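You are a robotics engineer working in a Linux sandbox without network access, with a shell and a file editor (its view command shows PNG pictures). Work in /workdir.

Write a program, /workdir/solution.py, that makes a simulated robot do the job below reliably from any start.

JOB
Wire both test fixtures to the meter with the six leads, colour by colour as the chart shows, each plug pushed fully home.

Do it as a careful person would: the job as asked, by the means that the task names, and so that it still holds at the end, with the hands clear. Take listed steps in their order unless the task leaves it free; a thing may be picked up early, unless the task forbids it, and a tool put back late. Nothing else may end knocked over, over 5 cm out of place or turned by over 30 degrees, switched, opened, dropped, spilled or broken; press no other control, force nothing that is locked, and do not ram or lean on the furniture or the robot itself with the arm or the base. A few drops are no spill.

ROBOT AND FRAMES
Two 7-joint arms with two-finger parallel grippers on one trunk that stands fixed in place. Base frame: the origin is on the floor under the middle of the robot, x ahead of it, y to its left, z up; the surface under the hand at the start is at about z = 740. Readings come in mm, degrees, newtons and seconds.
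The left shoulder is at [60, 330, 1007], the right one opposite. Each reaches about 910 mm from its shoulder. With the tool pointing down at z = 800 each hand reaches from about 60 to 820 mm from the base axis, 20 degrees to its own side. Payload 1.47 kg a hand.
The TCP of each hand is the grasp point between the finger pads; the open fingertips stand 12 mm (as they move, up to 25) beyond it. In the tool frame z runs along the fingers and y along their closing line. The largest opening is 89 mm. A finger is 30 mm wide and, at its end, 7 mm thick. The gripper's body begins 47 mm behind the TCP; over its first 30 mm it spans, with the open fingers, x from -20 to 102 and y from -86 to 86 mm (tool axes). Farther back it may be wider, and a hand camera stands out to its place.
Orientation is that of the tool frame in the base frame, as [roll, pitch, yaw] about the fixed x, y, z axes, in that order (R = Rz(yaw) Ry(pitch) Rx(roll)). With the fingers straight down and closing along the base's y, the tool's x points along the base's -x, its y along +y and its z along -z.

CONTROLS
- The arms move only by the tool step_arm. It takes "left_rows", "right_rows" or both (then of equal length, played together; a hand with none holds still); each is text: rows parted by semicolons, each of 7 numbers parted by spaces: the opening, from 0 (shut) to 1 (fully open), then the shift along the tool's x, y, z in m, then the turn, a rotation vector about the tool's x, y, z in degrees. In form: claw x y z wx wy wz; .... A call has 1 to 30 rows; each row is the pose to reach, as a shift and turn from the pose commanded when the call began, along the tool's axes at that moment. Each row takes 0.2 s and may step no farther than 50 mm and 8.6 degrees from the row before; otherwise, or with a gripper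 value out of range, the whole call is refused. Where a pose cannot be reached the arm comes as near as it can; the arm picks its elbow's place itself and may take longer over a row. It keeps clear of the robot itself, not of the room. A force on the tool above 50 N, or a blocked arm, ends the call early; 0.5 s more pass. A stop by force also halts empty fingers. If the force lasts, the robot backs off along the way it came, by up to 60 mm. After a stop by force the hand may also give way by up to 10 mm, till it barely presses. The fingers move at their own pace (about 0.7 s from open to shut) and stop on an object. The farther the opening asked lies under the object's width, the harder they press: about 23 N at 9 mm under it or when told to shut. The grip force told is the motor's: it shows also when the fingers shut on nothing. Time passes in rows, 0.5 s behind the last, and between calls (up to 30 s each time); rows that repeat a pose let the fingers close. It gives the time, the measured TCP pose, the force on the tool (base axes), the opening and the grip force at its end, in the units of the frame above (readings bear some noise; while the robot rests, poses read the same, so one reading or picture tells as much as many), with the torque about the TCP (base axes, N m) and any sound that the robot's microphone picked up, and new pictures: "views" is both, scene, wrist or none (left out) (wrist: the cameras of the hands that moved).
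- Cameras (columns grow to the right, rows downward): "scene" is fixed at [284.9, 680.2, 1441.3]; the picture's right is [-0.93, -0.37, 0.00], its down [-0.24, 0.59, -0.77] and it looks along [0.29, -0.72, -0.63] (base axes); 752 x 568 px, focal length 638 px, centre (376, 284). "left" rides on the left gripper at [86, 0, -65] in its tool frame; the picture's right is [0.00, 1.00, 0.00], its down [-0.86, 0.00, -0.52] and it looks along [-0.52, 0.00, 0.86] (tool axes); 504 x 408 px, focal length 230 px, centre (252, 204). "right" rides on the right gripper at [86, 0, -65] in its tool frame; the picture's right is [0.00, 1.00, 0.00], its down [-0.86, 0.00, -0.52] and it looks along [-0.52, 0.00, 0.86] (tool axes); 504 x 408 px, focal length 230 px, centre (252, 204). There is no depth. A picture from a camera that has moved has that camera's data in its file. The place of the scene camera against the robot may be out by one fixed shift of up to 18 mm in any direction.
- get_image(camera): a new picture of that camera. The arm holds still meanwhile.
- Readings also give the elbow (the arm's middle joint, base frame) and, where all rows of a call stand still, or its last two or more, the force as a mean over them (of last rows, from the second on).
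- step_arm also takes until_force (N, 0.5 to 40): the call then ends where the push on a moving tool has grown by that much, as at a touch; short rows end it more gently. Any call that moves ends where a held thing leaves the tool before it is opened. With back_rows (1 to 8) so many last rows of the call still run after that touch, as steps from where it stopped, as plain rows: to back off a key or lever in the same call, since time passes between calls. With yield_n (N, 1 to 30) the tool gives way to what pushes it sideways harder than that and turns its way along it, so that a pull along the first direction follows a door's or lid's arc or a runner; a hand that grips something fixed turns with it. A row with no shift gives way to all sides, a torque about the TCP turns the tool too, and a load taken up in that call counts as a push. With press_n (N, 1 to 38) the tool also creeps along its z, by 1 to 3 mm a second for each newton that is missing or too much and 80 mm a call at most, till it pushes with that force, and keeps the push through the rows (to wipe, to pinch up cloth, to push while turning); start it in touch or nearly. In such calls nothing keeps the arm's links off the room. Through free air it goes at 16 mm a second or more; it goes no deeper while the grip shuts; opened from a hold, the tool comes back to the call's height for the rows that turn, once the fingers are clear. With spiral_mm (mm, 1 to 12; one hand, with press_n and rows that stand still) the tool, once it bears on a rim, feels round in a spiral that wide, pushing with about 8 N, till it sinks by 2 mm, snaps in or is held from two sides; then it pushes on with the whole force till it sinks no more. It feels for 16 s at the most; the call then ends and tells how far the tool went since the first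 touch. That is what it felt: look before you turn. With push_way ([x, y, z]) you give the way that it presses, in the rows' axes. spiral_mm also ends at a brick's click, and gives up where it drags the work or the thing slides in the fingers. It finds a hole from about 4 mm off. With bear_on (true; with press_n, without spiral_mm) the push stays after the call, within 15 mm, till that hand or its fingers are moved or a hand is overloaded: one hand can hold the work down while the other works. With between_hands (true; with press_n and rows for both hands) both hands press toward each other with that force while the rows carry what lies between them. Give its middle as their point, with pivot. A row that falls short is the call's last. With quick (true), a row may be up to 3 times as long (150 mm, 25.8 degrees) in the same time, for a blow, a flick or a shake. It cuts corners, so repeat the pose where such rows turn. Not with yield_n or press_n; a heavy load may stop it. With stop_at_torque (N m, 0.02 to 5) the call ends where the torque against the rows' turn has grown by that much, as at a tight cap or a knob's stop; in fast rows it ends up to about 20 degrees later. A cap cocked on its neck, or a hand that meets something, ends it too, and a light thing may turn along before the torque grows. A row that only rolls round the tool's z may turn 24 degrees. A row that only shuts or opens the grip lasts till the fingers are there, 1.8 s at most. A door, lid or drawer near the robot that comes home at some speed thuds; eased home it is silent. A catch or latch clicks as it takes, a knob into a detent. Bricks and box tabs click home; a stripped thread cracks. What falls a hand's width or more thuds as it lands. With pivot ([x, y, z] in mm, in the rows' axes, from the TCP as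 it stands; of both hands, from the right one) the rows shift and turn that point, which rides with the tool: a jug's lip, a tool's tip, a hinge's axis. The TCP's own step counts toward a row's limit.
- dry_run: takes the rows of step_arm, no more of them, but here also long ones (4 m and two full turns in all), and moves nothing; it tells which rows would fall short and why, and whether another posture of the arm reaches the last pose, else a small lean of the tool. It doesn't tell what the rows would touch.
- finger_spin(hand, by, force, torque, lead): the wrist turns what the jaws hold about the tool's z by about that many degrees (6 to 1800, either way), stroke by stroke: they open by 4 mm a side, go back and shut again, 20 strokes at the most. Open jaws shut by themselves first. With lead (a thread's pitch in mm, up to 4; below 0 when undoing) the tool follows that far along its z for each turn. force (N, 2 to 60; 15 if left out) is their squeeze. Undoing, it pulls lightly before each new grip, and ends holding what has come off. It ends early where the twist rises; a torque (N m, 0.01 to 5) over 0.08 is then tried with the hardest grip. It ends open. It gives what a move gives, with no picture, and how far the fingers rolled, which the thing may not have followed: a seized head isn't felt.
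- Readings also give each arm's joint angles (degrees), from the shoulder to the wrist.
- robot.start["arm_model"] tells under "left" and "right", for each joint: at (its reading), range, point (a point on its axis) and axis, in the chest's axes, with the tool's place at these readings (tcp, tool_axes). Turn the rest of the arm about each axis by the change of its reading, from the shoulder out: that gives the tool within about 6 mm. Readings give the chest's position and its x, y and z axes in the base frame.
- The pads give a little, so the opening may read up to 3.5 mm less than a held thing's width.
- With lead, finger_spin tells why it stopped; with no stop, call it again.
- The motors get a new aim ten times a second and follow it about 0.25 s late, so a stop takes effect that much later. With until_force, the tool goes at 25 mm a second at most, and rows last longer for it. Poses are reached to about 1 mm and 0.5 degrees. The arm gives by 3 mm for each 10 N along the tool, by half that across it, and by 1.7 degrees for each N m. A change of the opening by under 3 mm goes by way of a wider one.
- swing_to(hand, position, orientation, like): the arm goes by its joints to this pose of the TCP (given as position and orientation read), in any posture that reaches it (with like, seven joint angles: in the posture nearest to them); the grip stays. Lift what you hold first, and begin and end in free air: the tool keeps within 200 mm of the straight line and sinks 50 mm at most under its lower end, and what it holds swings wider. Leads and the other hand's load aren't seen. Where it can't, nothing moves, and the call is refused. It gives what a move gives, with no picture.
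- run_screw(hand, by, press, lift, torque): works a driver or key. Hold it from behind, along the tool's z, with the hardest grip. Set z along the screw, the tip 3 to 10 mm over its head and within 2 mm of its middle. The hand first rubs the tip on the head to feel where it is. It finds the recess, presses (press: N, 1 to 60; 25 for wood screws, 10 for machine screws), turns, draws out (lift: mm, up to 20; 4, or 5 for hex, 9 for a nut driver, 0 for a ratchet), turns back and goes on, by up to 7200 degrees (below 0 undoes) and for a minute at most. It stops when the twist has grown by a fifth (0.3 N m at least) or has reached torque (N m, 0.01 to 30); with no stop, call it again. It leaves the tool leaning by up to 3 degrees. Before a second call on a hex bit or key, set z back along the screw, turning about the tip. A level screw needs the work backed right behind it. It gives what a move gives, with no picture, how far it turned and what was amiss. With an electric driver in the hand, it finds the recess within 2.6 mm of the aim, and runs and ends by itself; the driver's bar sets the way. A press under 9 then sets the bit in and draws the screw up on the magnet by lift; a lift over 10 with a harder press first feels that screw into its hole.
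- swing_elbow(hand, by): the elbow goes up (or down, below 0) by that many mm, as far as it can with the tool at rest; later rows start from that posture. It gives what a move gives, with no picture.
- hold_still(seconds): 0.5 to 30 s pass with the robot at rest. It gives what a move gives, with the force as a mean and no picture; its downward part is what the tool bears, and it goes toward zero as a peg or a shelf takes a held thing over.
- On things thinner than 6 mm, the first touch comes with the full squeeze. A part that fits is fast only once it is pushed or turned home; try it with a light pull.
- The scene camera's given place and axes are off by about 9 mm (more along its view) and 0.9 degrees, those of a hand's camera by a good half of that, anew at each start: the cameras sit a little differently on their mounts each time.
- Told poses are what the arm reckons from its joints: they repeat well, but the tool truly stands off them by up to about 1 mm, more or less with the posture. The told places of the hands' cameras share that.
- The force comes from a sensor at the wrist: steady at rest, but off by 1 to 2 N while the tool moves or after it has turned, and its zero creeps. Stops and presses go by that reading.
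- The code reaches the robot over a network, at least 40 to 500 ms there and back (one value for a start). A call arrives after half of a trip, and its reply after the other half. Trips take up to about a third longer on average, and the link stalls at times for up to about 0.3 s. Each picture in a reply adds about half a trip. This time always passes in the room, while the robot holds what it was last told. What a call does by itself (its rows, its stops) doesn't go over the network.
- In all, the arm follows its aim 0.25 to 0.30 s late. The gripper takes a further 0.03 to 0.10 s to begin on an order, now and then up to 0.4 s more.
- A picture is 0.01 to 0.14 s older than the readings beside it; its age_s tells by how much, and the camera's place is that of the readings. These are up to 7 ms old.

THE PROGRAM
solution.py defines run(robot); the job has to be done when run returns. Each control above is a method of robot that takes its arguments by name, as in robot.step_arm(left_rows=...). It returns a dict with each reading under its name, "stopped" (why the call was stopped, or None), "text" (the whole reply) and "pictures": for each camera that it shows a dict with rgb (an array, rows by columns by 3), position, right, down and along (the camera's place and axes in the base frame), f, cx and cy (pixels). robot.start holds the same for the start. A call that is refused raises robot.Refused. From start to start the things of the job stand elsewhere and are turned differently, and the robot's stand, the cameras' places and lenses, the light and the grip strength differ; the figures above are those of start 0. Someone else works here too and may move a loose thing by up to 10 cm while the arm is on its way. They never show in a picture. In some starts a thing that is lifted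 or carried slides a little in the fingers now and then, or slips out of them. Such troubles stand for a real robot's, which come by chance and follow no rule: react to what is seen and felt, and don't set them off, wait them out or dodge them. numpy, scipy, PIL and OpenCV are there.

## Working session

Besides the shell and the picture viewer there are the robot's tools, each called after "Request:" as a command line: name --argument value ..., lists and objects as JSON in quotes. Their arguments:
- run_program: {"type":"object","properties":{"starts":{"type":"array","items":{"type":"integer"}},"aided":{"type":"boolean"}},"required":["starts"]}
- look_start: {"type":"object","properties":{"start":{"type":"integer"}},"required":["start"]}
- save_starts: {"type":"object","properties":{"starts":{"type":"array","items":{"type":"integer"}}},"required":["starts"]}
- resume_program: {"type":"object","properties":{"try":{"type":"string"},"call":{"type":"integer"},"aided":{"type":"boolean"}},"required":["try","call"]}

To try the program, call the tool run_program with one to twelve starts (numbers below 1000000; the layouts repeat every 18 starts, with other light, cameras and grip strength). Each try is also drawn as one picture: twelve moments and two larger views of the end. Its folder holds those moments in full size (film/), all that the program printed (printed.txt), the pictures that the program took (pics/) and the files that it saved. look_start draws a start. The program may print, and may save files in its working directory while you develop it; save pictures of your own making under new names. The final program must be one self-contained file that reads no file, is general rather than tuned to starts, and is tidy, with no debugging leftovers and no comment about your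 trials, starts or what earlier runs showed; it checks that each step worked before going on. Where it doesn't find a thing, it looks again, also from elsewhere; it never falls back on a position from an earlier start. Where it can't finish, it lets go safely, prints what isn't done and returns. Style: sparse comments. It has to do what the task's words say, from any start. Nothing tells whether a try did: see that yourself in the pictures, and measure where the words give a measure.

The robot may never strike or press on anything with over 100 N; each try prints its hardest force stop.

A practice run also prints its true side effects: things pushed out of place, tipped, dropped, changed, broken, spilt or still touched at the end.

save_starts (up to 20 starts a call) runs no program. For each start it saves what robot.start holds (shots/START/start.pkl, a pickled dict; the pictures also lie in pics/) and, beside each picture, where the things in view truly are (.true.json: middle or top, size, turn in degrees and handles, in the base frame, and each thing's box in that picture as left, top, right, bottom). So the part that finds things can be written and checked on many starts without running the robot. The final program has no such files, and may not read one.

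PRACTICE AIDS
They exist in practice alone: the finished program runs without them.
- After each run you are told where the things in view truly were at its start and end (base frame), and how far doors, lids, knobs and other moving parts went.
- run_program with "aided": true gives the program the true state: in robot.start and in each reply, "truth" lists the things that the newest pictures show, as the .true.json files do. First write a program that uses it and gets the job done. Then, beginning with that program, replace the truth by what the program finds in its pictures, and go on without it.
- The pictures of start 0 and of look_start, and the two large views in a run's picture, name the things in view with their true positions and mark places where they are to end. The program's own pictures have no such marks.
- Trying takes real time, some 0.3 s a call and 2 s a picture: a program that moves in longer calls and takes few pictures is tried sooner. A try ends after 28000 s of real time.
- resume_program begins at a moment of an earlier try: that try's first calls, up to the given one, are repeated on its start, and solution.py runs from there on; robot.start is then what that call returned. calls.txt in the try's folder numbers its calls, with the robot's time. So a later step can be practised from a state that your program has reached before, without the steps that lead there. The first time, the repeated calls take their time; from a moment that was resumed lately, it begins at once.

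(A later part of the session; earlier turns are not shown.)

View /workdir/tmp/m0.png

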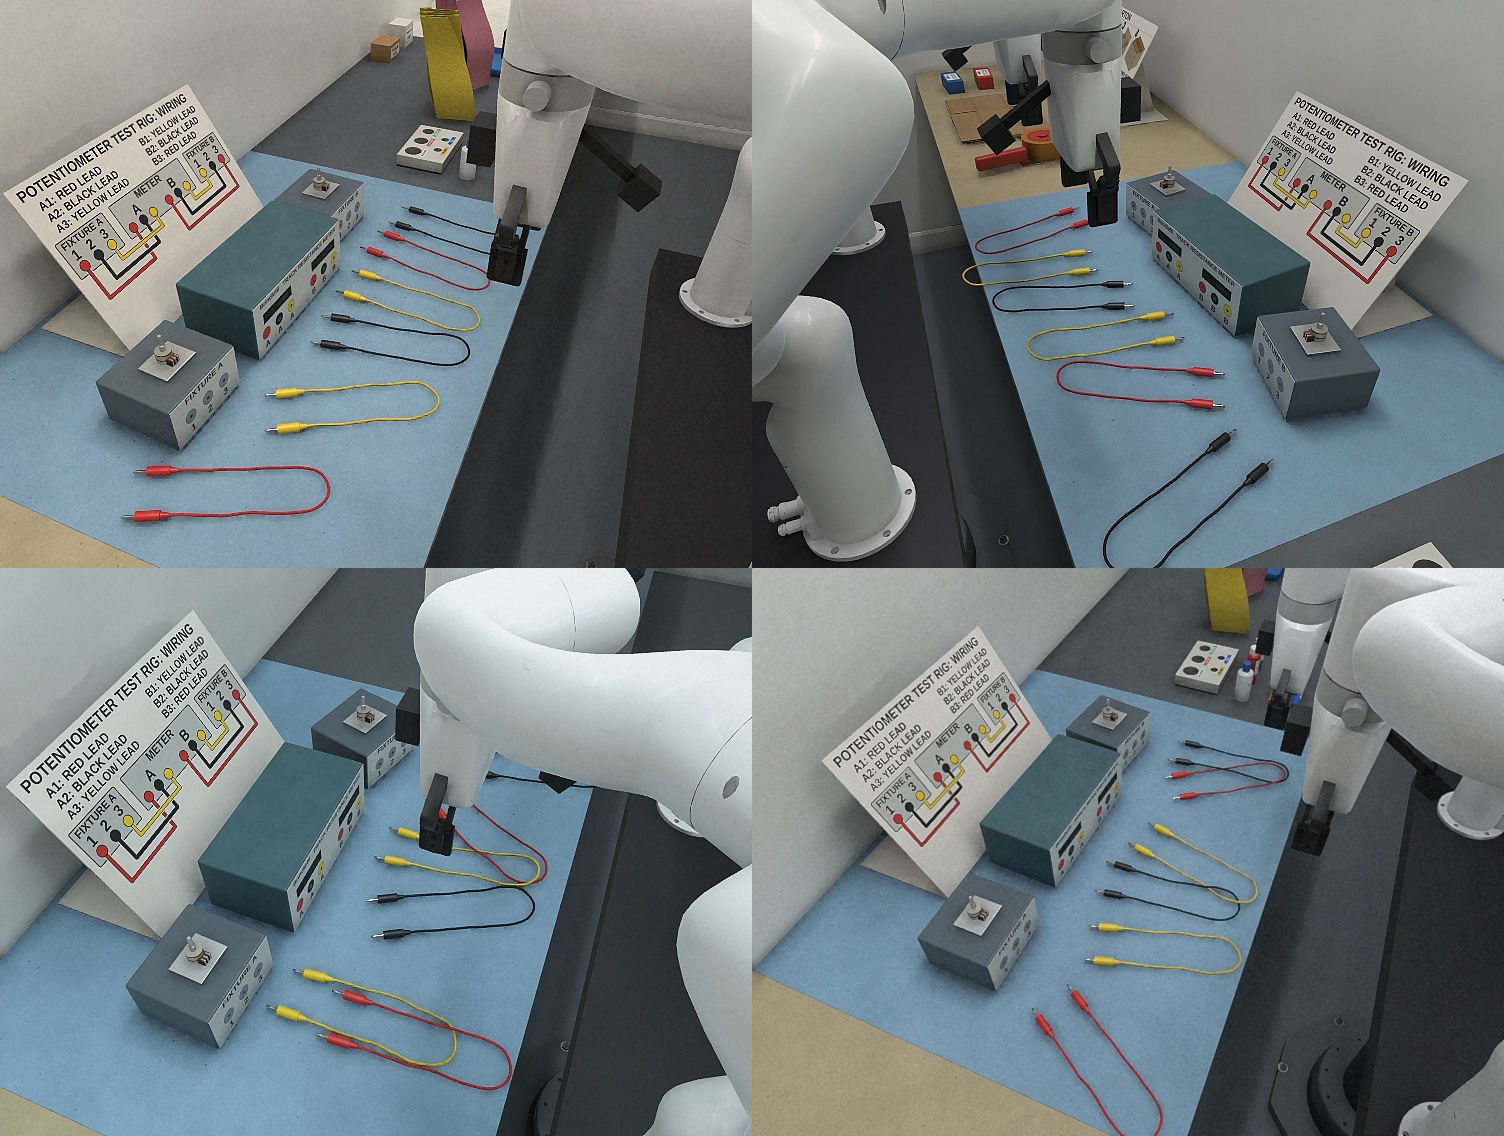

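View /workdir/tmp/m1.png

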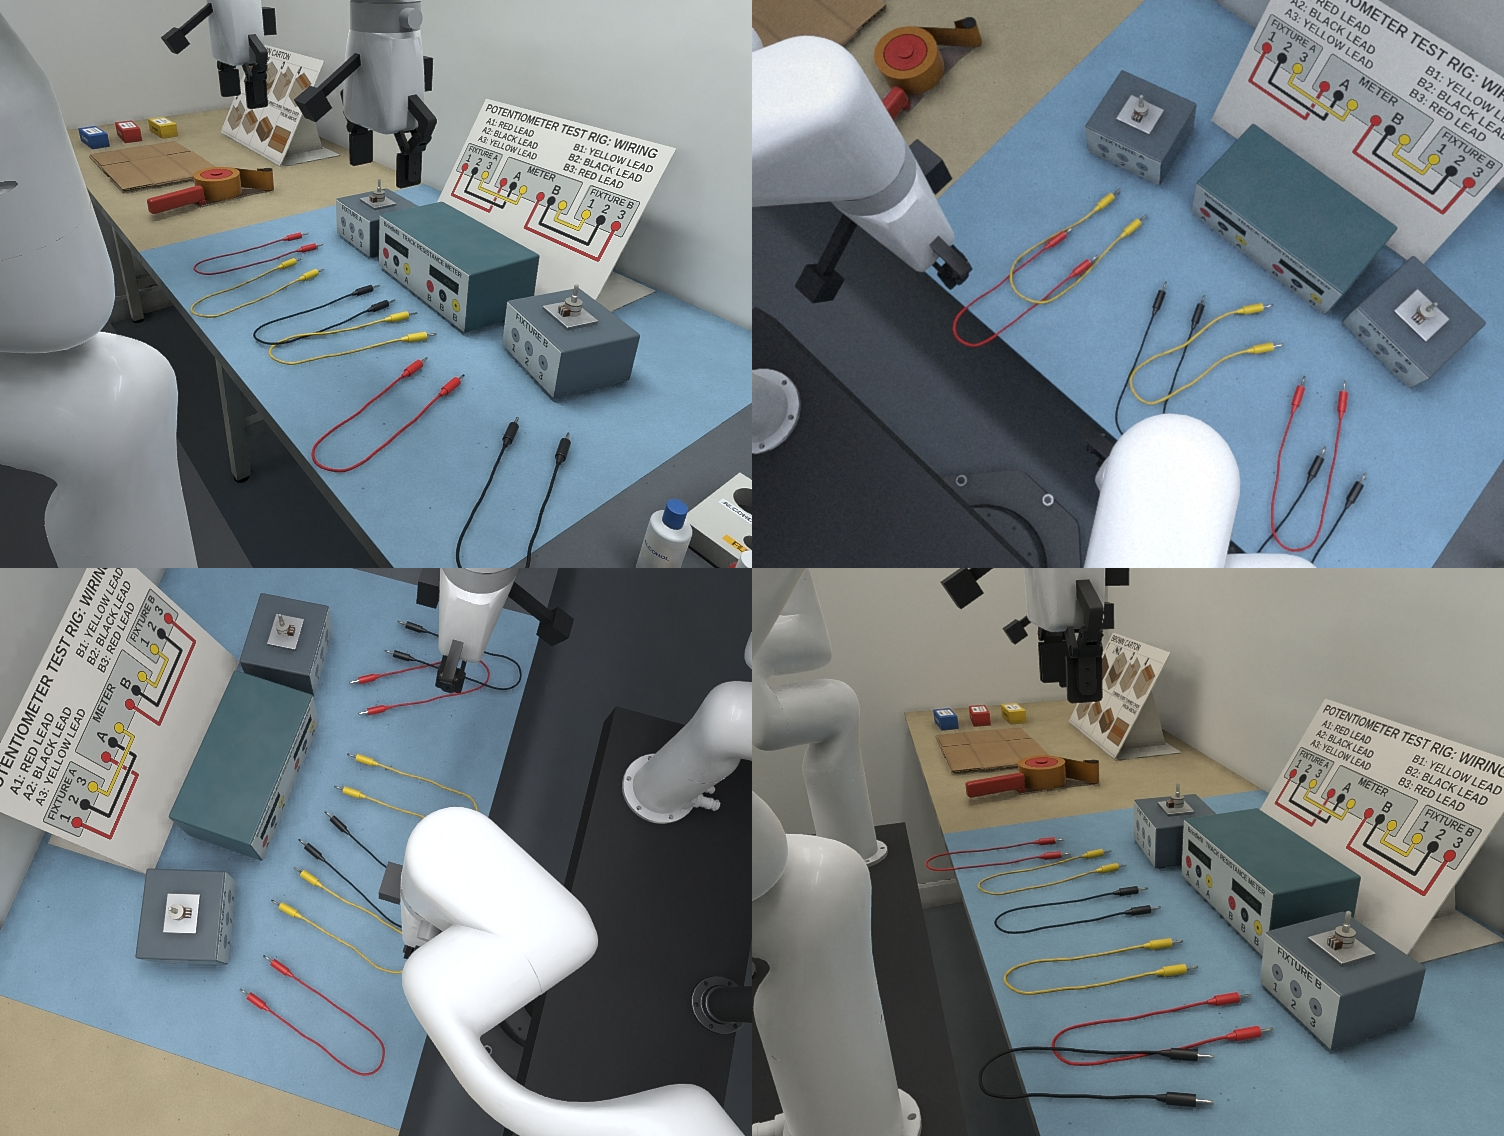

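View /workdir/tmp/m2.png

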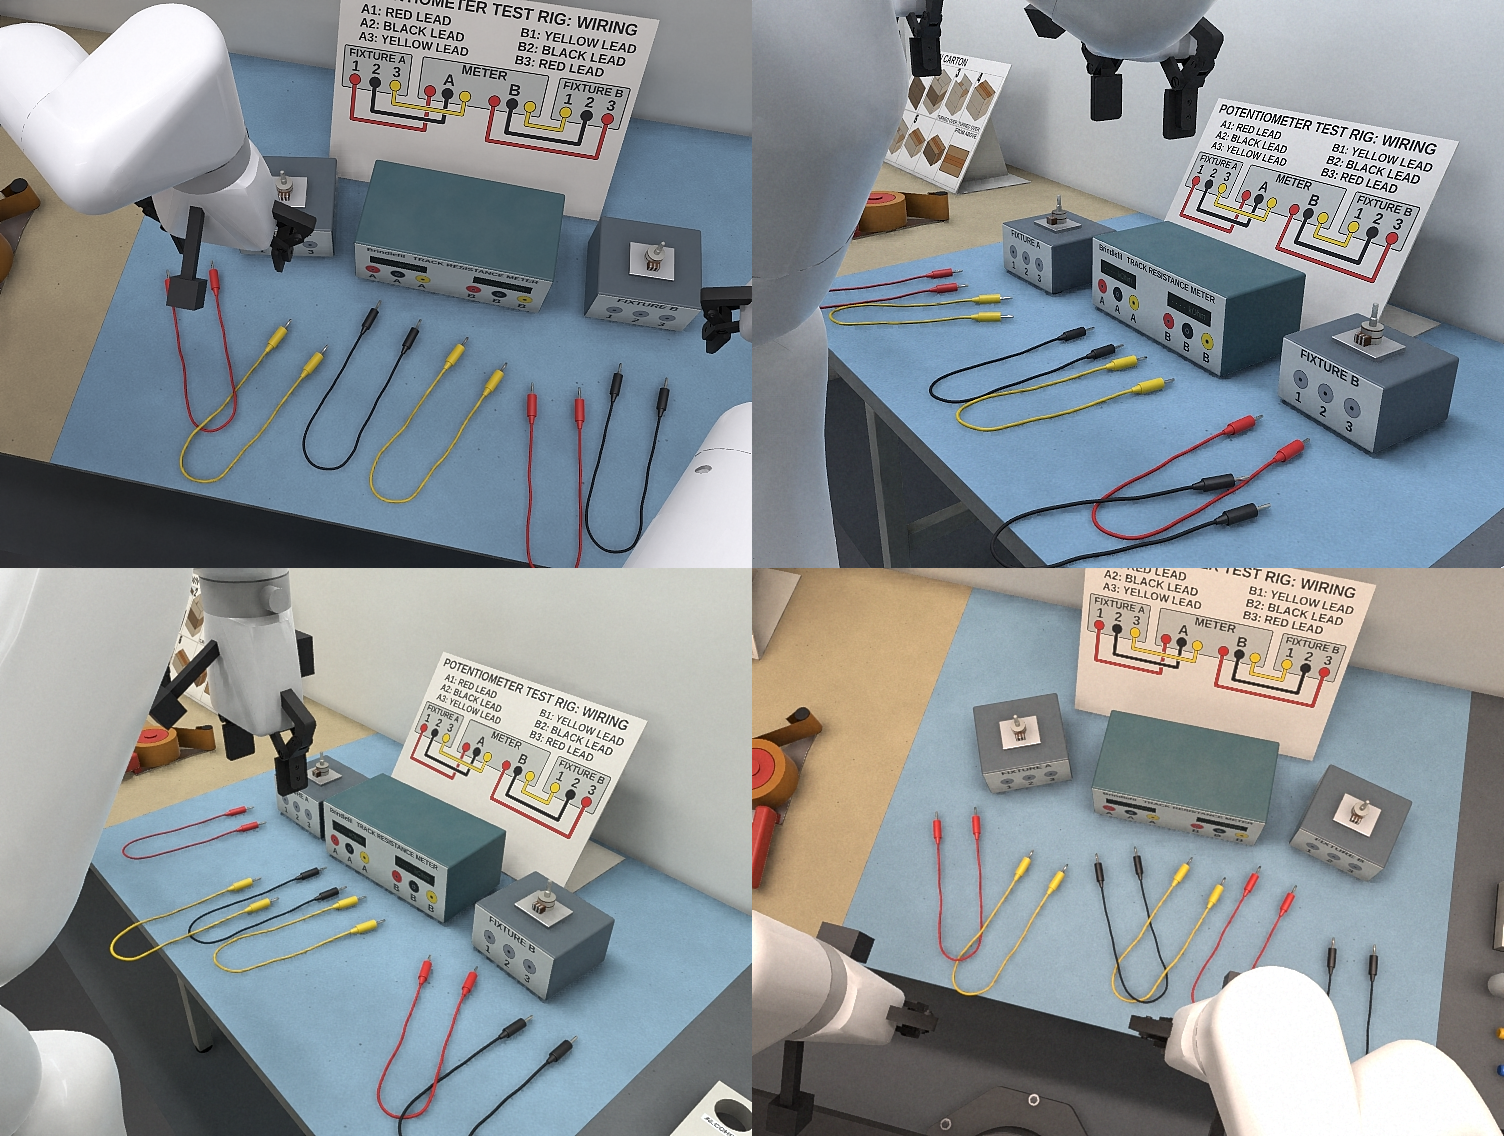

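View /workdir/tmp/m3.png

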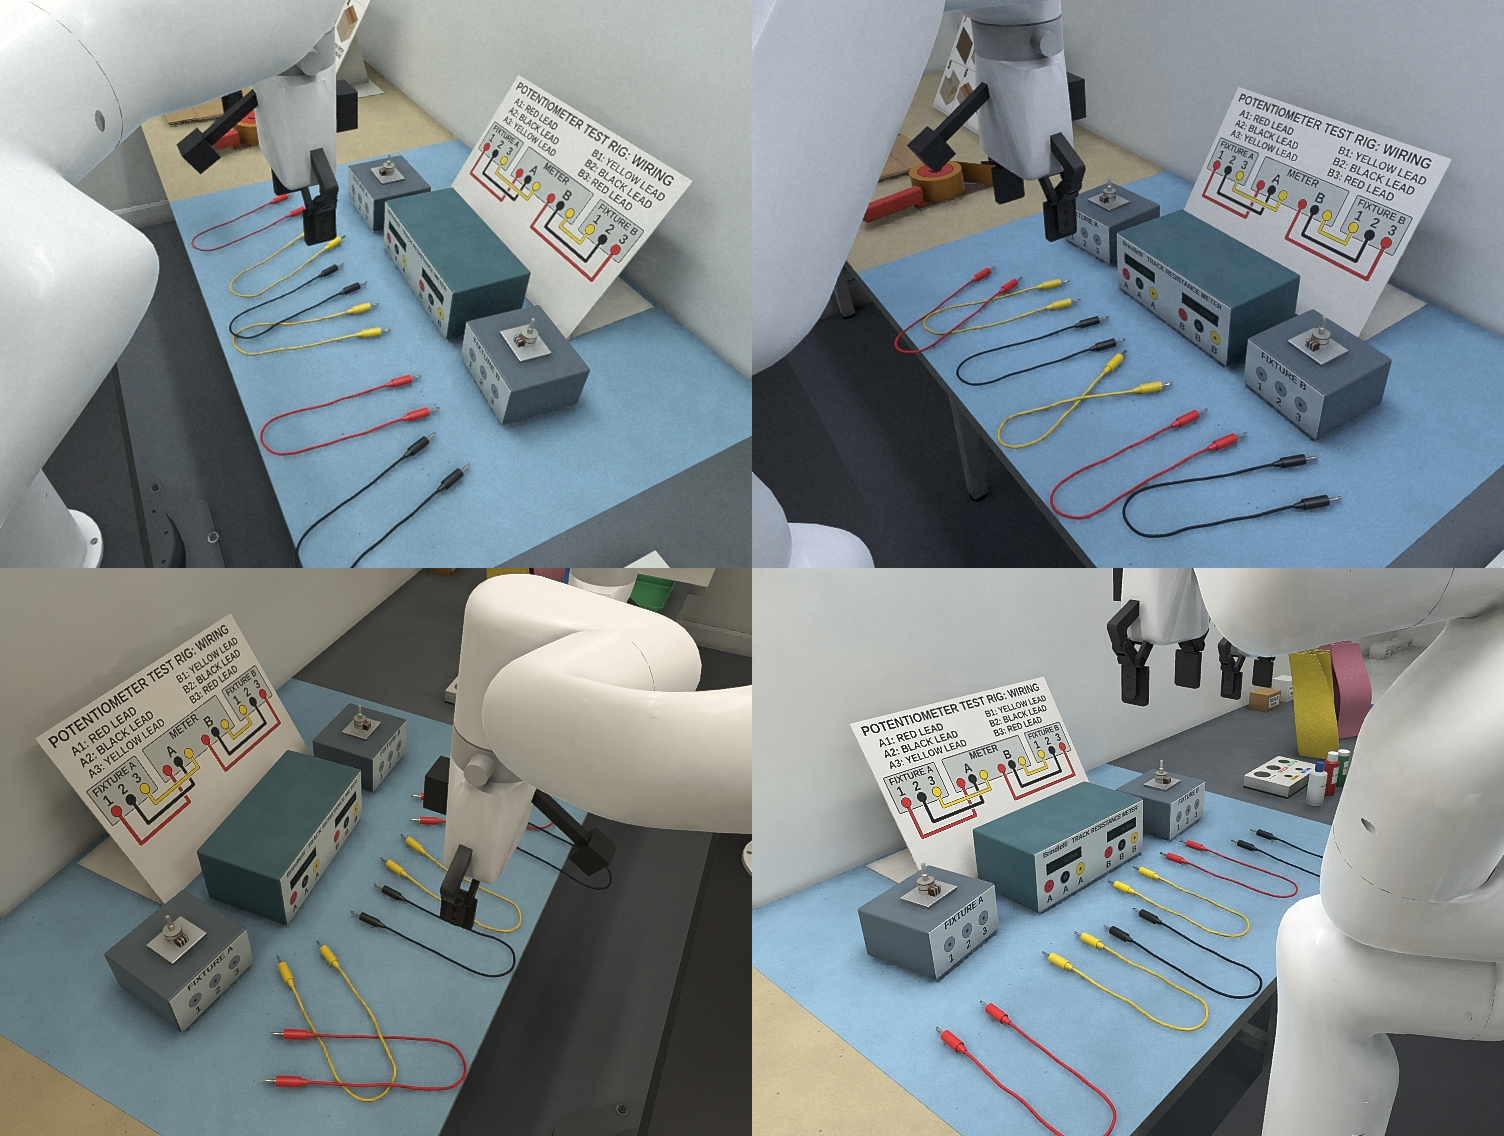

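View /workdir/tmp/m4.png

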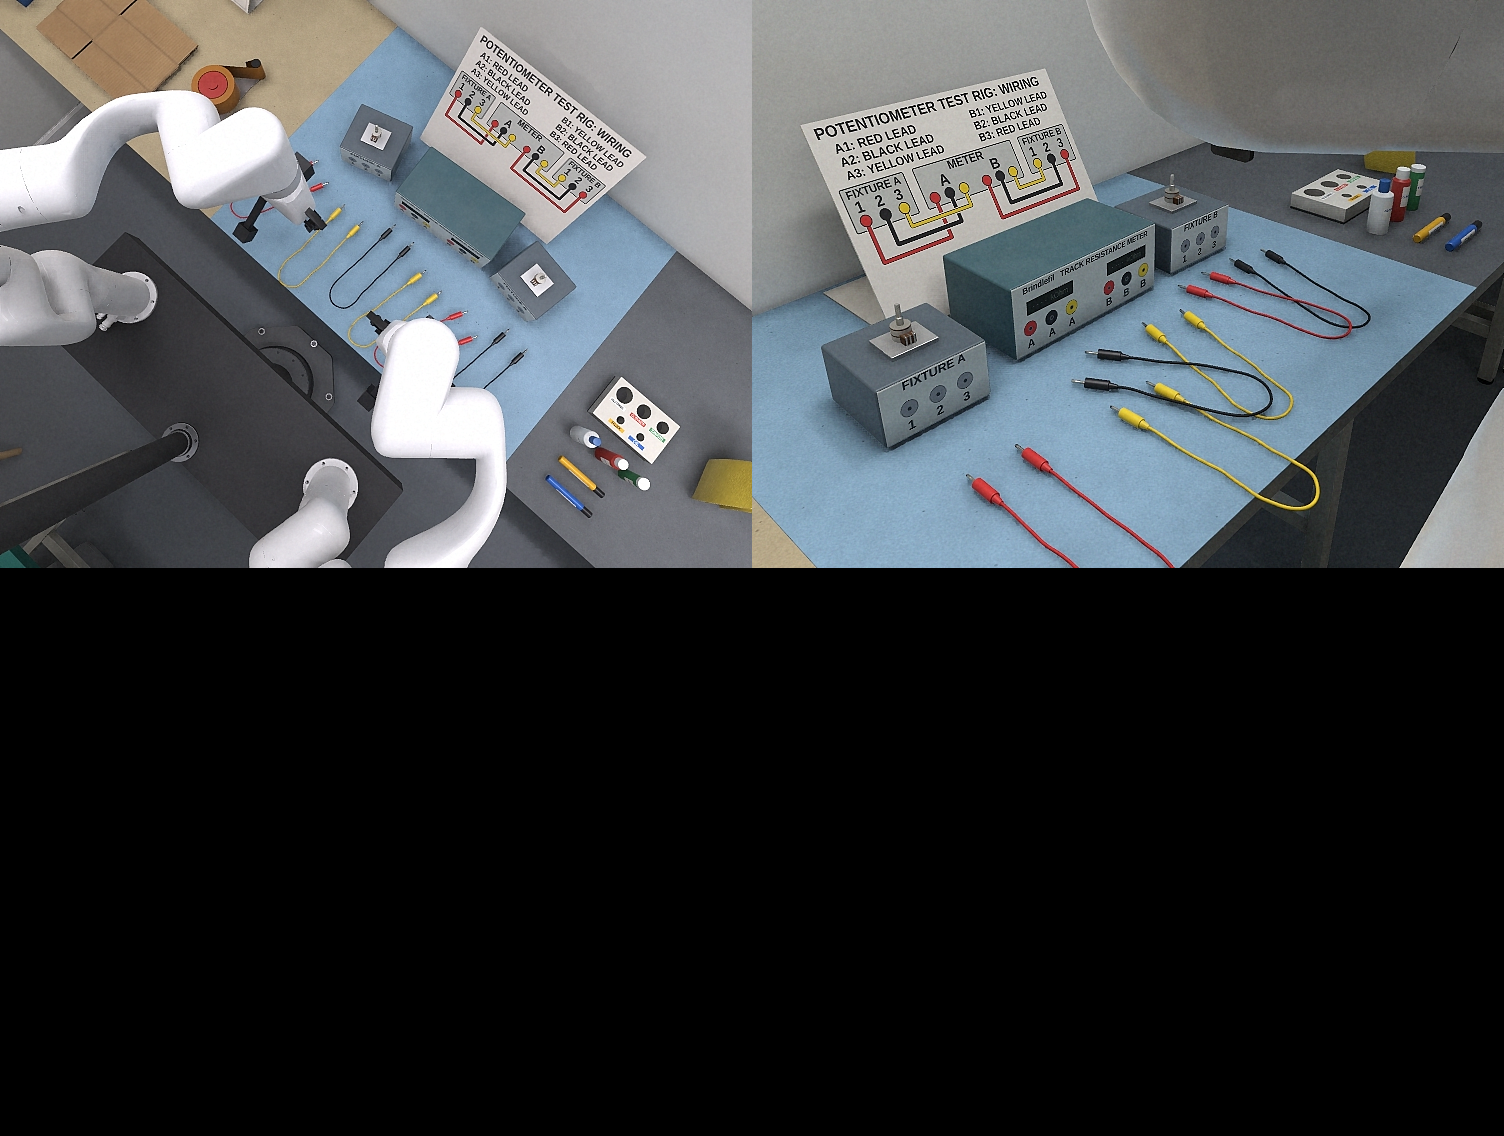

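```bash
cd /workdir; python3 -c "
import json,pickle,numpy as np
for s in range(18):
    d=pickle.load(open(f'shots/{s}/start.pkl','rb'))
    T={}
    for c in ['scene','left','right']:
        for t in json.load(open(f'shots/{s}/pics/000_{c}.true.json'))['things']:
            T[(t['name'],tuple(t['centre']))]=t
    print(s,'L',d['left_position'],d['left_orientation'],'R',d['right_position'],d['right_orientation'],d['chest position'],[d['pictures'][c]['f'] for c in ['scene','left','right']])
    print('   ',' '.join(f\"{k[0][0]}({k[1][0]:.0f},{k[1][1]:.0f},{k[1][2]:.0f},{t.get('yaw')+90:.0f})\" for k,t in sorted(T.items(),key=lambda a:-a[0][1][1]) if 'plug' in k[0]), set(k[0] for k in T if 'plug' not in k[0] and 'lead' not in k[0]))
"; python3 -c "
import cv2,scipy,numpy,PIL;print(cv2.__version__,scipy.__version__,numpy.__version__,PIL.__version__)
import importlib
for m in ['matplotlib','mujoco','sklearn','torch','skimage','numba']:
    try: importlib.import_module(m); print(m,'ok')
    except Exception as e: print(m,'no')
"; which gcc cc g++
```

```text
0 L [358.9, 156.8, 1102.0] [-179.9, -0.1, 179.9] R [411.8, -210.6, 1069.5] [-180.0, 0.0, 179.9] [-0.1, 0.0, 1007.0] [638.5, 230.5, 230.5]
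    r(713,386,746,26) r(740,328,746,26) y(619,203,746,31) y(652,148,746,31) b(637,31,746,11) b(649,-32,746,11) y(653,-95,746,-2) y(651,-159,746,-2) b(648,-333,746,-5) b(642,-396,746,-5) set()
1 L [385.5, 67.6, 1062.4] [180.0, 0.0, -180.0] R [379.8, -263.8, 1074.0] [-180.0, 0.0, 180.0] [0.0, 0.1, 1007.0] [581.6, 230.5, 230.5]
    r(502,274,746,12) r(516,211,746,12) y(474,105,746,-10) y(463,42,746,-10) b(508,-19,746,-20) b(486,-80,746,-20) y(539,-128,746,-9) y(529,-191,746,-9) b(513,-399,746,19) b(534,-459,746,19) set()
2 L [365.4, 140.0, 1090.0] [180.0, 0.0, 180.0] R [362.1, -148.6, 1127.8] [180.0, 0.0, -180.0] [-0.1, 0.1, 1007.0] [678.2, 230.5, 230.5]
    r(453,270,746,4) y(532,259,746,2) r(459,206,746,3) y(523,195,746,7) b(446,94,746,29) b(477,38,746,29) y(494,-36,746,8) y(494,-98,746,-1) b(418,-275,746,14) b(433,-337,746,14) set()
3 L [350.3, 175.3, 1112.4] [-180.0, 0.0, -180.0] R [444.3, -130.3, 1029.2] [180.0, 0.0, -180.0] [0.1, 0.1, 1006.9] [590.6, 230.5, 230.5]
    r(629,378,746,-29) r(598,322,746,-29) y(592,251,746,18) y(612,190,746,18) b(633,123,746,9) b(641,59,746,2) y(622,8,746,-12) y(607,-55,746,-13) b(638,-253,746,10) b(638,-317,746,4) set()
4 L [415.0, 205.8, 1076.8] [-180.0, -0.1, -179.9] R [446.4, -124.3, 1048.8] [179.9, 0.1, 179.8] [0.0, -0.2, 1006.9] [626.8, 230.5, 230.5]
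    r(567,359,746,-2) r(565,295,746,-2) y(499,256,746,11) y(511,193,746,11) b(561,89,746,0) b(553,29,746,3) y(559,-18,746,-11) y(546,-82,746,-18) b(510,-314,746,29) b(541,-370,746,29) set()
5 L [369.0, 133.2, 1133.3] [-180.0, 0.2, 180.0] R [332.7, -206.2, 1122.1] [-180.0, -0.1, -180.0] [0.1, 0.0, 1006.9] [697.4, 230.5, 230.5]
    r(561,175,746,-10) y(662,161,746,-6) r(550,112,746,-10) y(655,97,746,-6) b(588,-13,746,20) b(610,-74,746,20) y(670,-139,746,-39) y(630,-189,746,-39) b(541,-348,746,10) b(547,-411,746,5) set()
6 L [388.3, 48.7, 1063.5] [180.0, 0.0, -180.0] R [442.5, -257.7, 1110.0] [180.0, 0.0, 179.9] [0.0, -0.0, 1007.0] [625.8, 230.5, 230.5]
    r(608,213,746,-17) r(590,152,746,-17) y(608,60,746,-12) y(592,-2,746,-17) b(600,-48,746,-23) b(574,-107,746,-27) y(570,-166,746,-3) y(568,-229,746,-3) b(565,-444,746,-2) b(560,-508,746,-5) set()
7 L [439.9, 145.3, 1056.3] [-180.0, 0.1, -180.0] R [318.4, -228.5, 1138.6] [-180.0, 0.0, 180.0] [-0.2, -0.0, 1007.1] [654.9, 230.5, 230.5]
    r(411,261,746,-6) r(404,197,746,-6) y(477,178,746,5) y(483,114,746,5) b(484,25,746,-4) b(479,-38,746,-4) y(471,-134,746,-7) y(463,-198,746,-7) b(406,-346,746,-27) b(376,-403,746,-27) set()
8 L [461.9, 24.0, 1097.3] [-179.9, 0.0, 179.9] R [455.6, -482.3, 1105.8] [180.0, 0.1, 179.9] [-0.1, -0.1, 1007.2] [780.3, 230.5, 230.5]
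    r(552,202,746,26) r(580,145,746,23) y(511,28,746,-22) y(484,-30,746,-25) b(565,-93,746,-16) b(547,-154,746,-16) y(535,-220,746,-25) y(508,-278,746,-25) b(536,-441,746,-8) b(528,-505,746,-8) set()
9 L [376.1, 109.2, 1097.4] [-180.0, 0.0, 180.0] R [438.3, -218.6, 1079.1] [180.0, -0.1, 179.9] [-0.0, -0.0, 1007.0] [780.3, 230.5, 230.5]
    r(512,331,746,-12) r(490,272,746,-15) y(520,196,746,-28) y(488,140,746,-34) b(550,29,746,-1) b(549,-35,746,-1) y(550,-75,746,-10) y(539,-138,746,-10) b(467,-319,746,-22) b(450,-363,746,-14) set()
10 L [363.7, 145.7, 1085.1] [-180.0, 0.0, 180.0] R [360.9, -152.8, 1091.2] [-179.9, 0.0, 179.9] [-0.0, -0.0, 1007.1] [651.4, 230.5, 230.5]
    r(557,315,746,-10) r(545,252,746,-10) y(446,108,746,-6) b(546,62,746,-7) y(439,44,746,-6) b(538,-2,746,-7) y(547,-39,746,-13) y(533,-101,746,-13) b(555,-366,746,-4) b(570,-424,746,1) set()
11 L [317.8, 40.0, 1138.7] [180.0, -0.1, 180.0] R [361.0, -290.0, 1125.1] [-180.0, 0.0, -180.0] [-0.1, 0.1, 1007.0] [681.7, 230.5, 230.5]
    r(623,186,746,21) r(645,126,746,21) y(595,28,746,-14) y(586,-32,746,-17) b(616,-91,746,23) b(642,-149,746,23) y(646,-224,746,-20) y(625,-284,746,-16) b(569,-477,746,4) b(573,-541,746,4) set()
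12 L [438.7, 148.0, 1045.7] [-180.0, 0.2, -180.0] R [421.1, -267.4, 1098.8] [180.0, 0.0, -180.0] [0.1, -0.1, 1006.9] [584.2, 230.5, 230.5]
    r(551,289,746,16) r(569,228,746,16) y(570,156,746,25) y(596,98,746,25) b(558,23,746,16) b(575,-39,746,9) y(570,-94,746,-3) y(561,-154,746,-11) b(530,-371,746,15) b(547,-433,746,15) set()
13 L [336.7, 200.2, 1137.3] [180.0, 0.0, -180.0] R [375.7, -109.5, 1089.1] [179.9, 0.0, 179.9] [0.0, -0.2, 1007.0] [701.4, 230.5, 230.5]
    r(504,329,746,18) r(523,268,746,19) y(582,225,746,-15) y(563,164,746,-13) b(572,95,746,-12) b(558,33,746,-12) y(543,-6,746,201) y(551,-85,746,158) b(605,-296,746,-25) b(578,-354,746,-25) set()
14 L [413.2, 209.0, 1051.6] [-180.0, 0.0, -179.9] R [428.5, -174.5, 1053.4] [180.0, 0.1, 180.0] [-0.2, 0.1, 1006.9] [650.1, 230.5, 230.5]
    r(572,359,746,26) r(599,302,746,26) y(663,223,746,-35) y(626,169,746,-27) b(606,87,746,-2) b(601,23,746,-6) y(620,-29,746,-16) y(616,-91,746,-21) b(524,-178,746,-9) b(513,-241,746,-10) set()
15 L [361.6, 149.1, 1128.5] [-180.0, 0.0, 179.9] R [429.6, -173.7, 1060.7] [-179.9, 0.1, 180.0] [0.0, -0.0, 1007.0] [648.3, 230.5, 230.5]
    r(472,405,746,-4) r(467,342,746,-4) y(479,218,746,-2) y(477,154,746,-2) b(456,115,746,-6) b(449,51,746,-6) y(535,8,746,-3) y(531,-56,746,-3) b(451,-255,746,-6) b(445,-318,746,-6) set()
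16 L [455.4, 82.3, 1049.1] [180.0, 0.1, 179.9] R [397.2, -236.7, 1068.4] [180.0, 0.0, -179.9] [0.0, 0.1, 1006.9] [441.1, 230.5, 230.5]
    r(598,238,746,-24) r(572,180,746,-24) y(554,100,746,-2) y(551,36,746,-2) b(600,-29,746,-4) b(596,-93,746,-4) y(563,-158,746,-12) y(550,-221,746,-12) b(588,-405,746,-7) b(580,-469,746,-7) set()
17 L [319.4, 35.3, 1136.5] [180.0, 0.0, -179.9] R [443.2, -354.5, 1081.2] [-179.9, 0.1, -180.0] [-0.0, -0.0, 1007.1] [763.2, 230.5, 230.5]
    r(534,169,746,-2) r(532,105,746,-2) y(503,-14,746,1) b(577,-31,746,30) y(504,-78,746,1) b(609,-87,746,30) y(599,-169,746,-15) y(583,-231,746,-15) b(625,-409,746,-12) b(608,-471,746,-16) set()
4.12.0 1.16.1 2.3.5 12.3.0
matplotlib no
mujoco ok
sklearn no
torch no
skimage no
numba nowhich: no gcc in (/usr/local/sbin:/usr/local/bin:/usr/sbin:/usr/bin:/sbin:/bin)
which: no cc in (/usr/local/sbin:/usr/local/bin:/usr/sbin:/usr/bin:/sbin:/bin)
which: no g++ in (/usr/local/sbin:/usr/local/bin:/usr/sbin:/usr/bin:/sbin:/bin)
```

Request:
look_start --start 9

```text
clock: 0.0
left_position: [376.1, 109.2, 1097.4]
left_orientation: [-180.0, 0.0, 180.0]
left_ft_force: [0.0, 0.0, 0.0]
left_moment: [0.0, 0.0, 0.0]
left_width: 88.8
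left_grip_force: 0.1
left_joint angles: [39.5, -17.8, -3.8, 113.6, -1.1, 84.1, -144.0]
left_elbow: [31.9, 357.8, 1302.2]
right_position: [438.3, -218.6, 1079.1]
right_orientation: [180.0, -0.1, 179.9]
right_ft_force: [0.0, 0.0, 0.0]
right_moment: [0.0, 0.0, 0.0]
right_width: 88.8
right_grip_force: 0.1
right_joint angles: [96.5, -40.4, -56.3, 113.0, -32.5, 92.0, -133.4]
right_elbow: [122.1, -491.8, 1249.0]
chest position: [-0.0, -0.0, 1007.0]
chest axes: [[1.0, -0.0002, 0.0], [0.0002, 1.0, 0.0], [0.0, 0.0, 1.0]]
pictures: runs/002_start9/pics/000_scene.png, runs/002_start9/pics/000_right.png, runs/002_start9/pics/000_left.png
```

View /workdir/runs/002_start9/pics/000_scene.png

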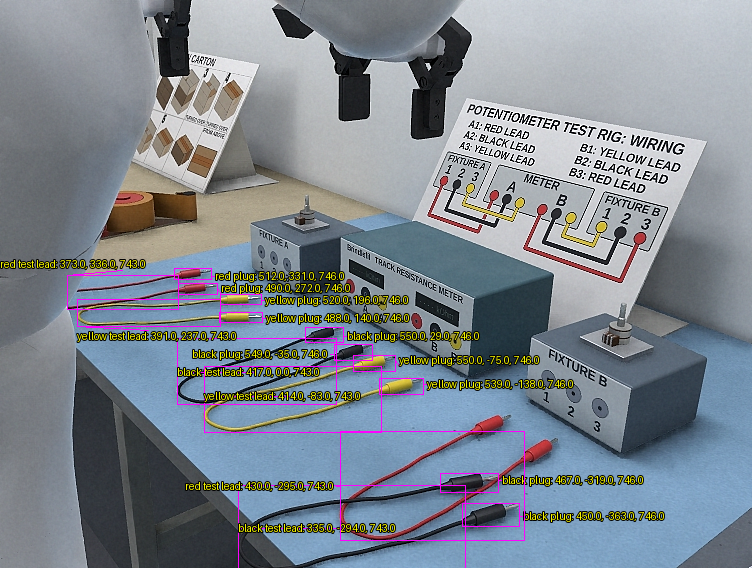

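```bash
cd /workdir; python3 -c "
from PIL import Image
im=Image.open('shots/9/pics/000_scene.png').crop((320,190,720,550)).resize((1400,1260),Image.LANCZOS); im.save('tmp/a.png')
"
```

```text
(no output)
```

View /workdir/tmp/a.png

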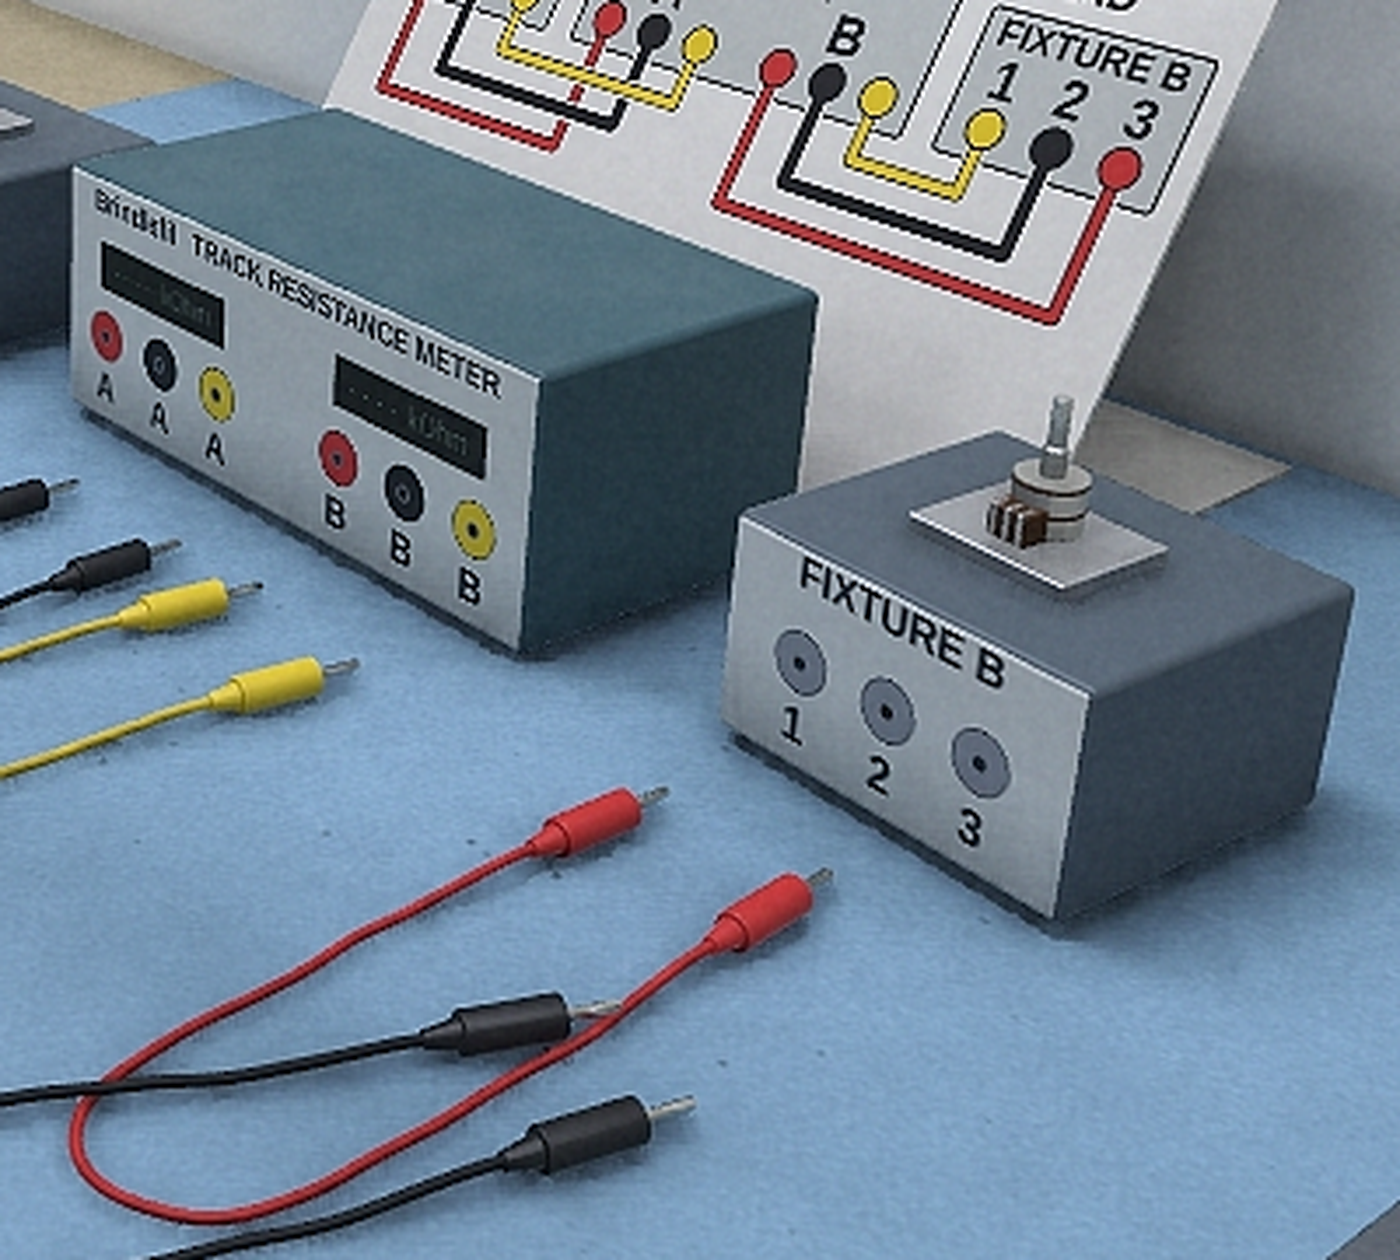

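```bash
cd /workdir; cat > util.py <<'E'
import numpy as np, pickle, json, cv2
from PIL import Image
def start(s): return pickle.load(open(f'/workdir/shots/{s}/start.pkl','rb'))
def ray(c,u,v):
    return np.array(c['along'])+np.array(c['right'])*(u-c['cx'])/c['f']+np.array(c['down'])*(v-c['cy'])/c['f']
def onz(c,u,v,z):
    d=ray(c,u,v);p=np.array(c['position']);return p+d*(z-p[2])/d[2]
def load(path):
    c=json.load(open(path[:-4]+'.json')); c={k:(np.array(v) if isinstance(v,list) else v) for k,v in c.items()}
    c['rgb']=np.array(Image.open(path).convert('RGB')); return c
def mosaic(ims,cols,out,scale=1):
    ims=[np.array(Image.open(i).convert('RGB')) if isinstance(i,str) else i for i in ims]
    ims=[np.dstack([i]*3) if i.ndim==2 else i for i in ims]
    h=max(i.shape[0] for i in ims);w=max(i.shape[1] for i in ims)
    rows=-(-len(ims)//cols);M=np.zeros((rows*h,cols*w,3),np.uint8)
    for k,i in enumerate(ims): M[k//cols*h:k//cols*h+i.shape[0],k%cols*w:k%cols*w+i.shape[1]]=np.clip(i,0,255)
    if scale!=1: M=cv2.resize(M,None,fx=scale,fy=scale,interpolation=cv2.INTER_CUBIC if scale>1 else cv2.INTER_AREA)
    Image.fromarray(M).save(out)
E
python3 -c "
from util import *
np.set_printoptions(precision=1,suppress=True)
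c=start(9)['pictures']['scene']
f=lambda x,y:(320+x/3.5,190+y/3.5)
def face(a,b,pts):
    A=onz(c,*f(*a),743);B=onz(c,*f(*b),743);print(A,B,np.linalg.norm(A-B))
    t=(B-A)/np.linalg.norm(B-A);n=np.cross(t,[0,0,1])
    for p in pts:
        d=ray(c,*f(*p));P=c['position']+d*((A-c['position'])@n)/(d@n);print('  ',P,(P-A)@t)
face((72,403),(521,652),[(76,168),(541,378),(106,336),(159,365),(216,394),(338,459),(404,493),(473,530)])
face((724,718),(1055,918),[(742,518),(1088,698),(800,663),(887,712),(980,763)])
"

```

```text
[604.7  68.8 743. ] [ 591.6 -187.8  743. ] 256.94259175894285
   [604.4  63.2 842.3] 5.610173893440492
   [ 591.5 -190.6  840.8] 259.72080732483425
   [603.5  44.8 779.3] 24.005230840744133
   [601.7  10.5 778.6] 58.32497115727997
   [599.9 -24.6 778.7] 93.44100805632513
   [596.4 -94.  777.9] 162.93983991764756
   [ 594.6 -128.6  777.9] 197.62972766999556
   [ 592.9 -162.9  777.4] 231.9678534386311
[ 608.9 -258.2  743. ] [ 593.3 -387.5  743. ] 130.2595991269817
   [ 608.8 -258.9  812.3] 0.6685035462205045
   [ 593.2 -388.4  812.1] 131.10846146593235
   [ 605.4 -287.2  775.8] 29.184865475701752
   [ 601.3 -321.9  775.8] 64.1271529377276
   [ 597.1 -356.4  776.3] 98.93638231744907
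```

```bash
cd /workdir; cat > base.py <<'E'
import time, pickle
import numpy as np
import cv2
from scipy.spatial.transform import Rotation as Rot

DOWN = np.diag([-1.0, 1.0, -1.0])

def tool_axes(yaw, tilt):
    return Rot.from_euler("ZY", [yaw, -tilt], degrees=True).as_matrix() @ DOWN

class Hand:
    def __init__(self, robot, side):
        self.robot, self.side = robot, side
        self.read(robot.start)
        self.cp, self.cR = self.p.copy(), self.R.copy()
        self.claw = self.width / 89
    def read(self, r):
        s = self.side
        self.last = r
        self.p = np.array(r[s + "_position"], float)
        self.R = Rot.from_euler("xyz", r[s + "_orientation"], degrees=True).as_matrix()
        self.force = np.array(r[s + "_ft_force"], float)
        self.width = r[s + "_width"]
    def move(self, p=None, R=None, claw=None, step=40, turn=8, hold=0, show=True, **kw):
        p = self.cp if p is None else np.asarray(p, float)
        R = self.cR if R is None else R
        if claw is not None: self.claw = claw
        d = self.cR.T @ (p - self.cp)
        w = Rot.from_matrix(self.cR.T @ R).as_rotvec(degrees=True)
        n = int(max(1, np.ceil(np.linalg.norm(d) / step), np.ceil(np.linalg.norm(w) / turn)))
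        rows = ["%.4f %.6f %.6f %.6f %.4f %.4f %.4f" % (self.claw, *(d * k / n / 1000), *(w * k / n)) for k in list(range(1, n + 1)) + [n] * hold]
        t=time.time()
        r = self.robot.step_arm(**{self.side + "_rows": ";".join(rows)}, **kw)
        self.read(r)
        self.cp, self.cR = p.copy(), R.copy()
        if show:
            print(self.side, 'cmd', p.round(1), 'err', (self.p - p).round(2), Rot.from_matrix(self.R @ R.T).as_rotvec(degrees=True).round(2), 'F', self.force, 'w', self.width, r[self.side+'_grip_force'], 'stop', r['stopped'], 'clk', r['clock'], 'real %.1f'%(time.time()-t), r[self.side+'_joint angles'])
        if r["stopped"] or 'press_n' in kw:
            self.cp, self.cR = self.p.copy(), self.R.copy()
        return r
E
cat base.py > solution.py; cat >> solution.py <<'E'

def run(robot):
    R = Hand(robot, "right"); L = Hand(robot, "left")
    L.move([350, 330, 1080])
    r = R.move([450, -320, 950], tool_axes(0, 0), views="wrist", hold=1)
    print(r['text']); print(r.keys()); print({k:v for k,v in r['pictures']['right'].items() if k!='rgb'})
    R.move([480, -310, 860], tool_axes(-7, 15), views="wrist", hold=1)
    R.move([540, -315, 820], tool_axes(-7, 30), views="both", hold=1)
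    R.move([560, -317, 790], tool_axes(-7, 15), views="both", hold=1)
    R.move([540, -127, 820], tool_axes(-3, 30), views="wrist", hold=1)
    R.move([480, -60, 860], tool_axes(-3, 30), views="wrist", hold=1)
    a = np.radians(-10); u = np.array([np.cos(a), np.sin(a), 0])
    g = np.array([539, -138, 746.]) - 5 * u
    R.move(g + [0, 0, 60], tool_axes(-10, 15), claw=0.4, views="wrist", hold=1)
    R.move(g + [0, 0, 30], tool_axes(-10, 15), claw=0.3, views="both", hold=1)
    r = R.move(g + [0, 0, 0], until_force=4, step=3, views="wrist")
    print(r['text'])
    R.move(R.p + [0, 0, 3], hold=2)
    r = R.move(claw=0, hold=3, views='wrist')
    print(r['text'])
    r = R.move(R.cp + [0, 0, 32], hold=2, views='both')
    print(r['text']); print(r.get('truth'))
E
```

```text
(no output)
```

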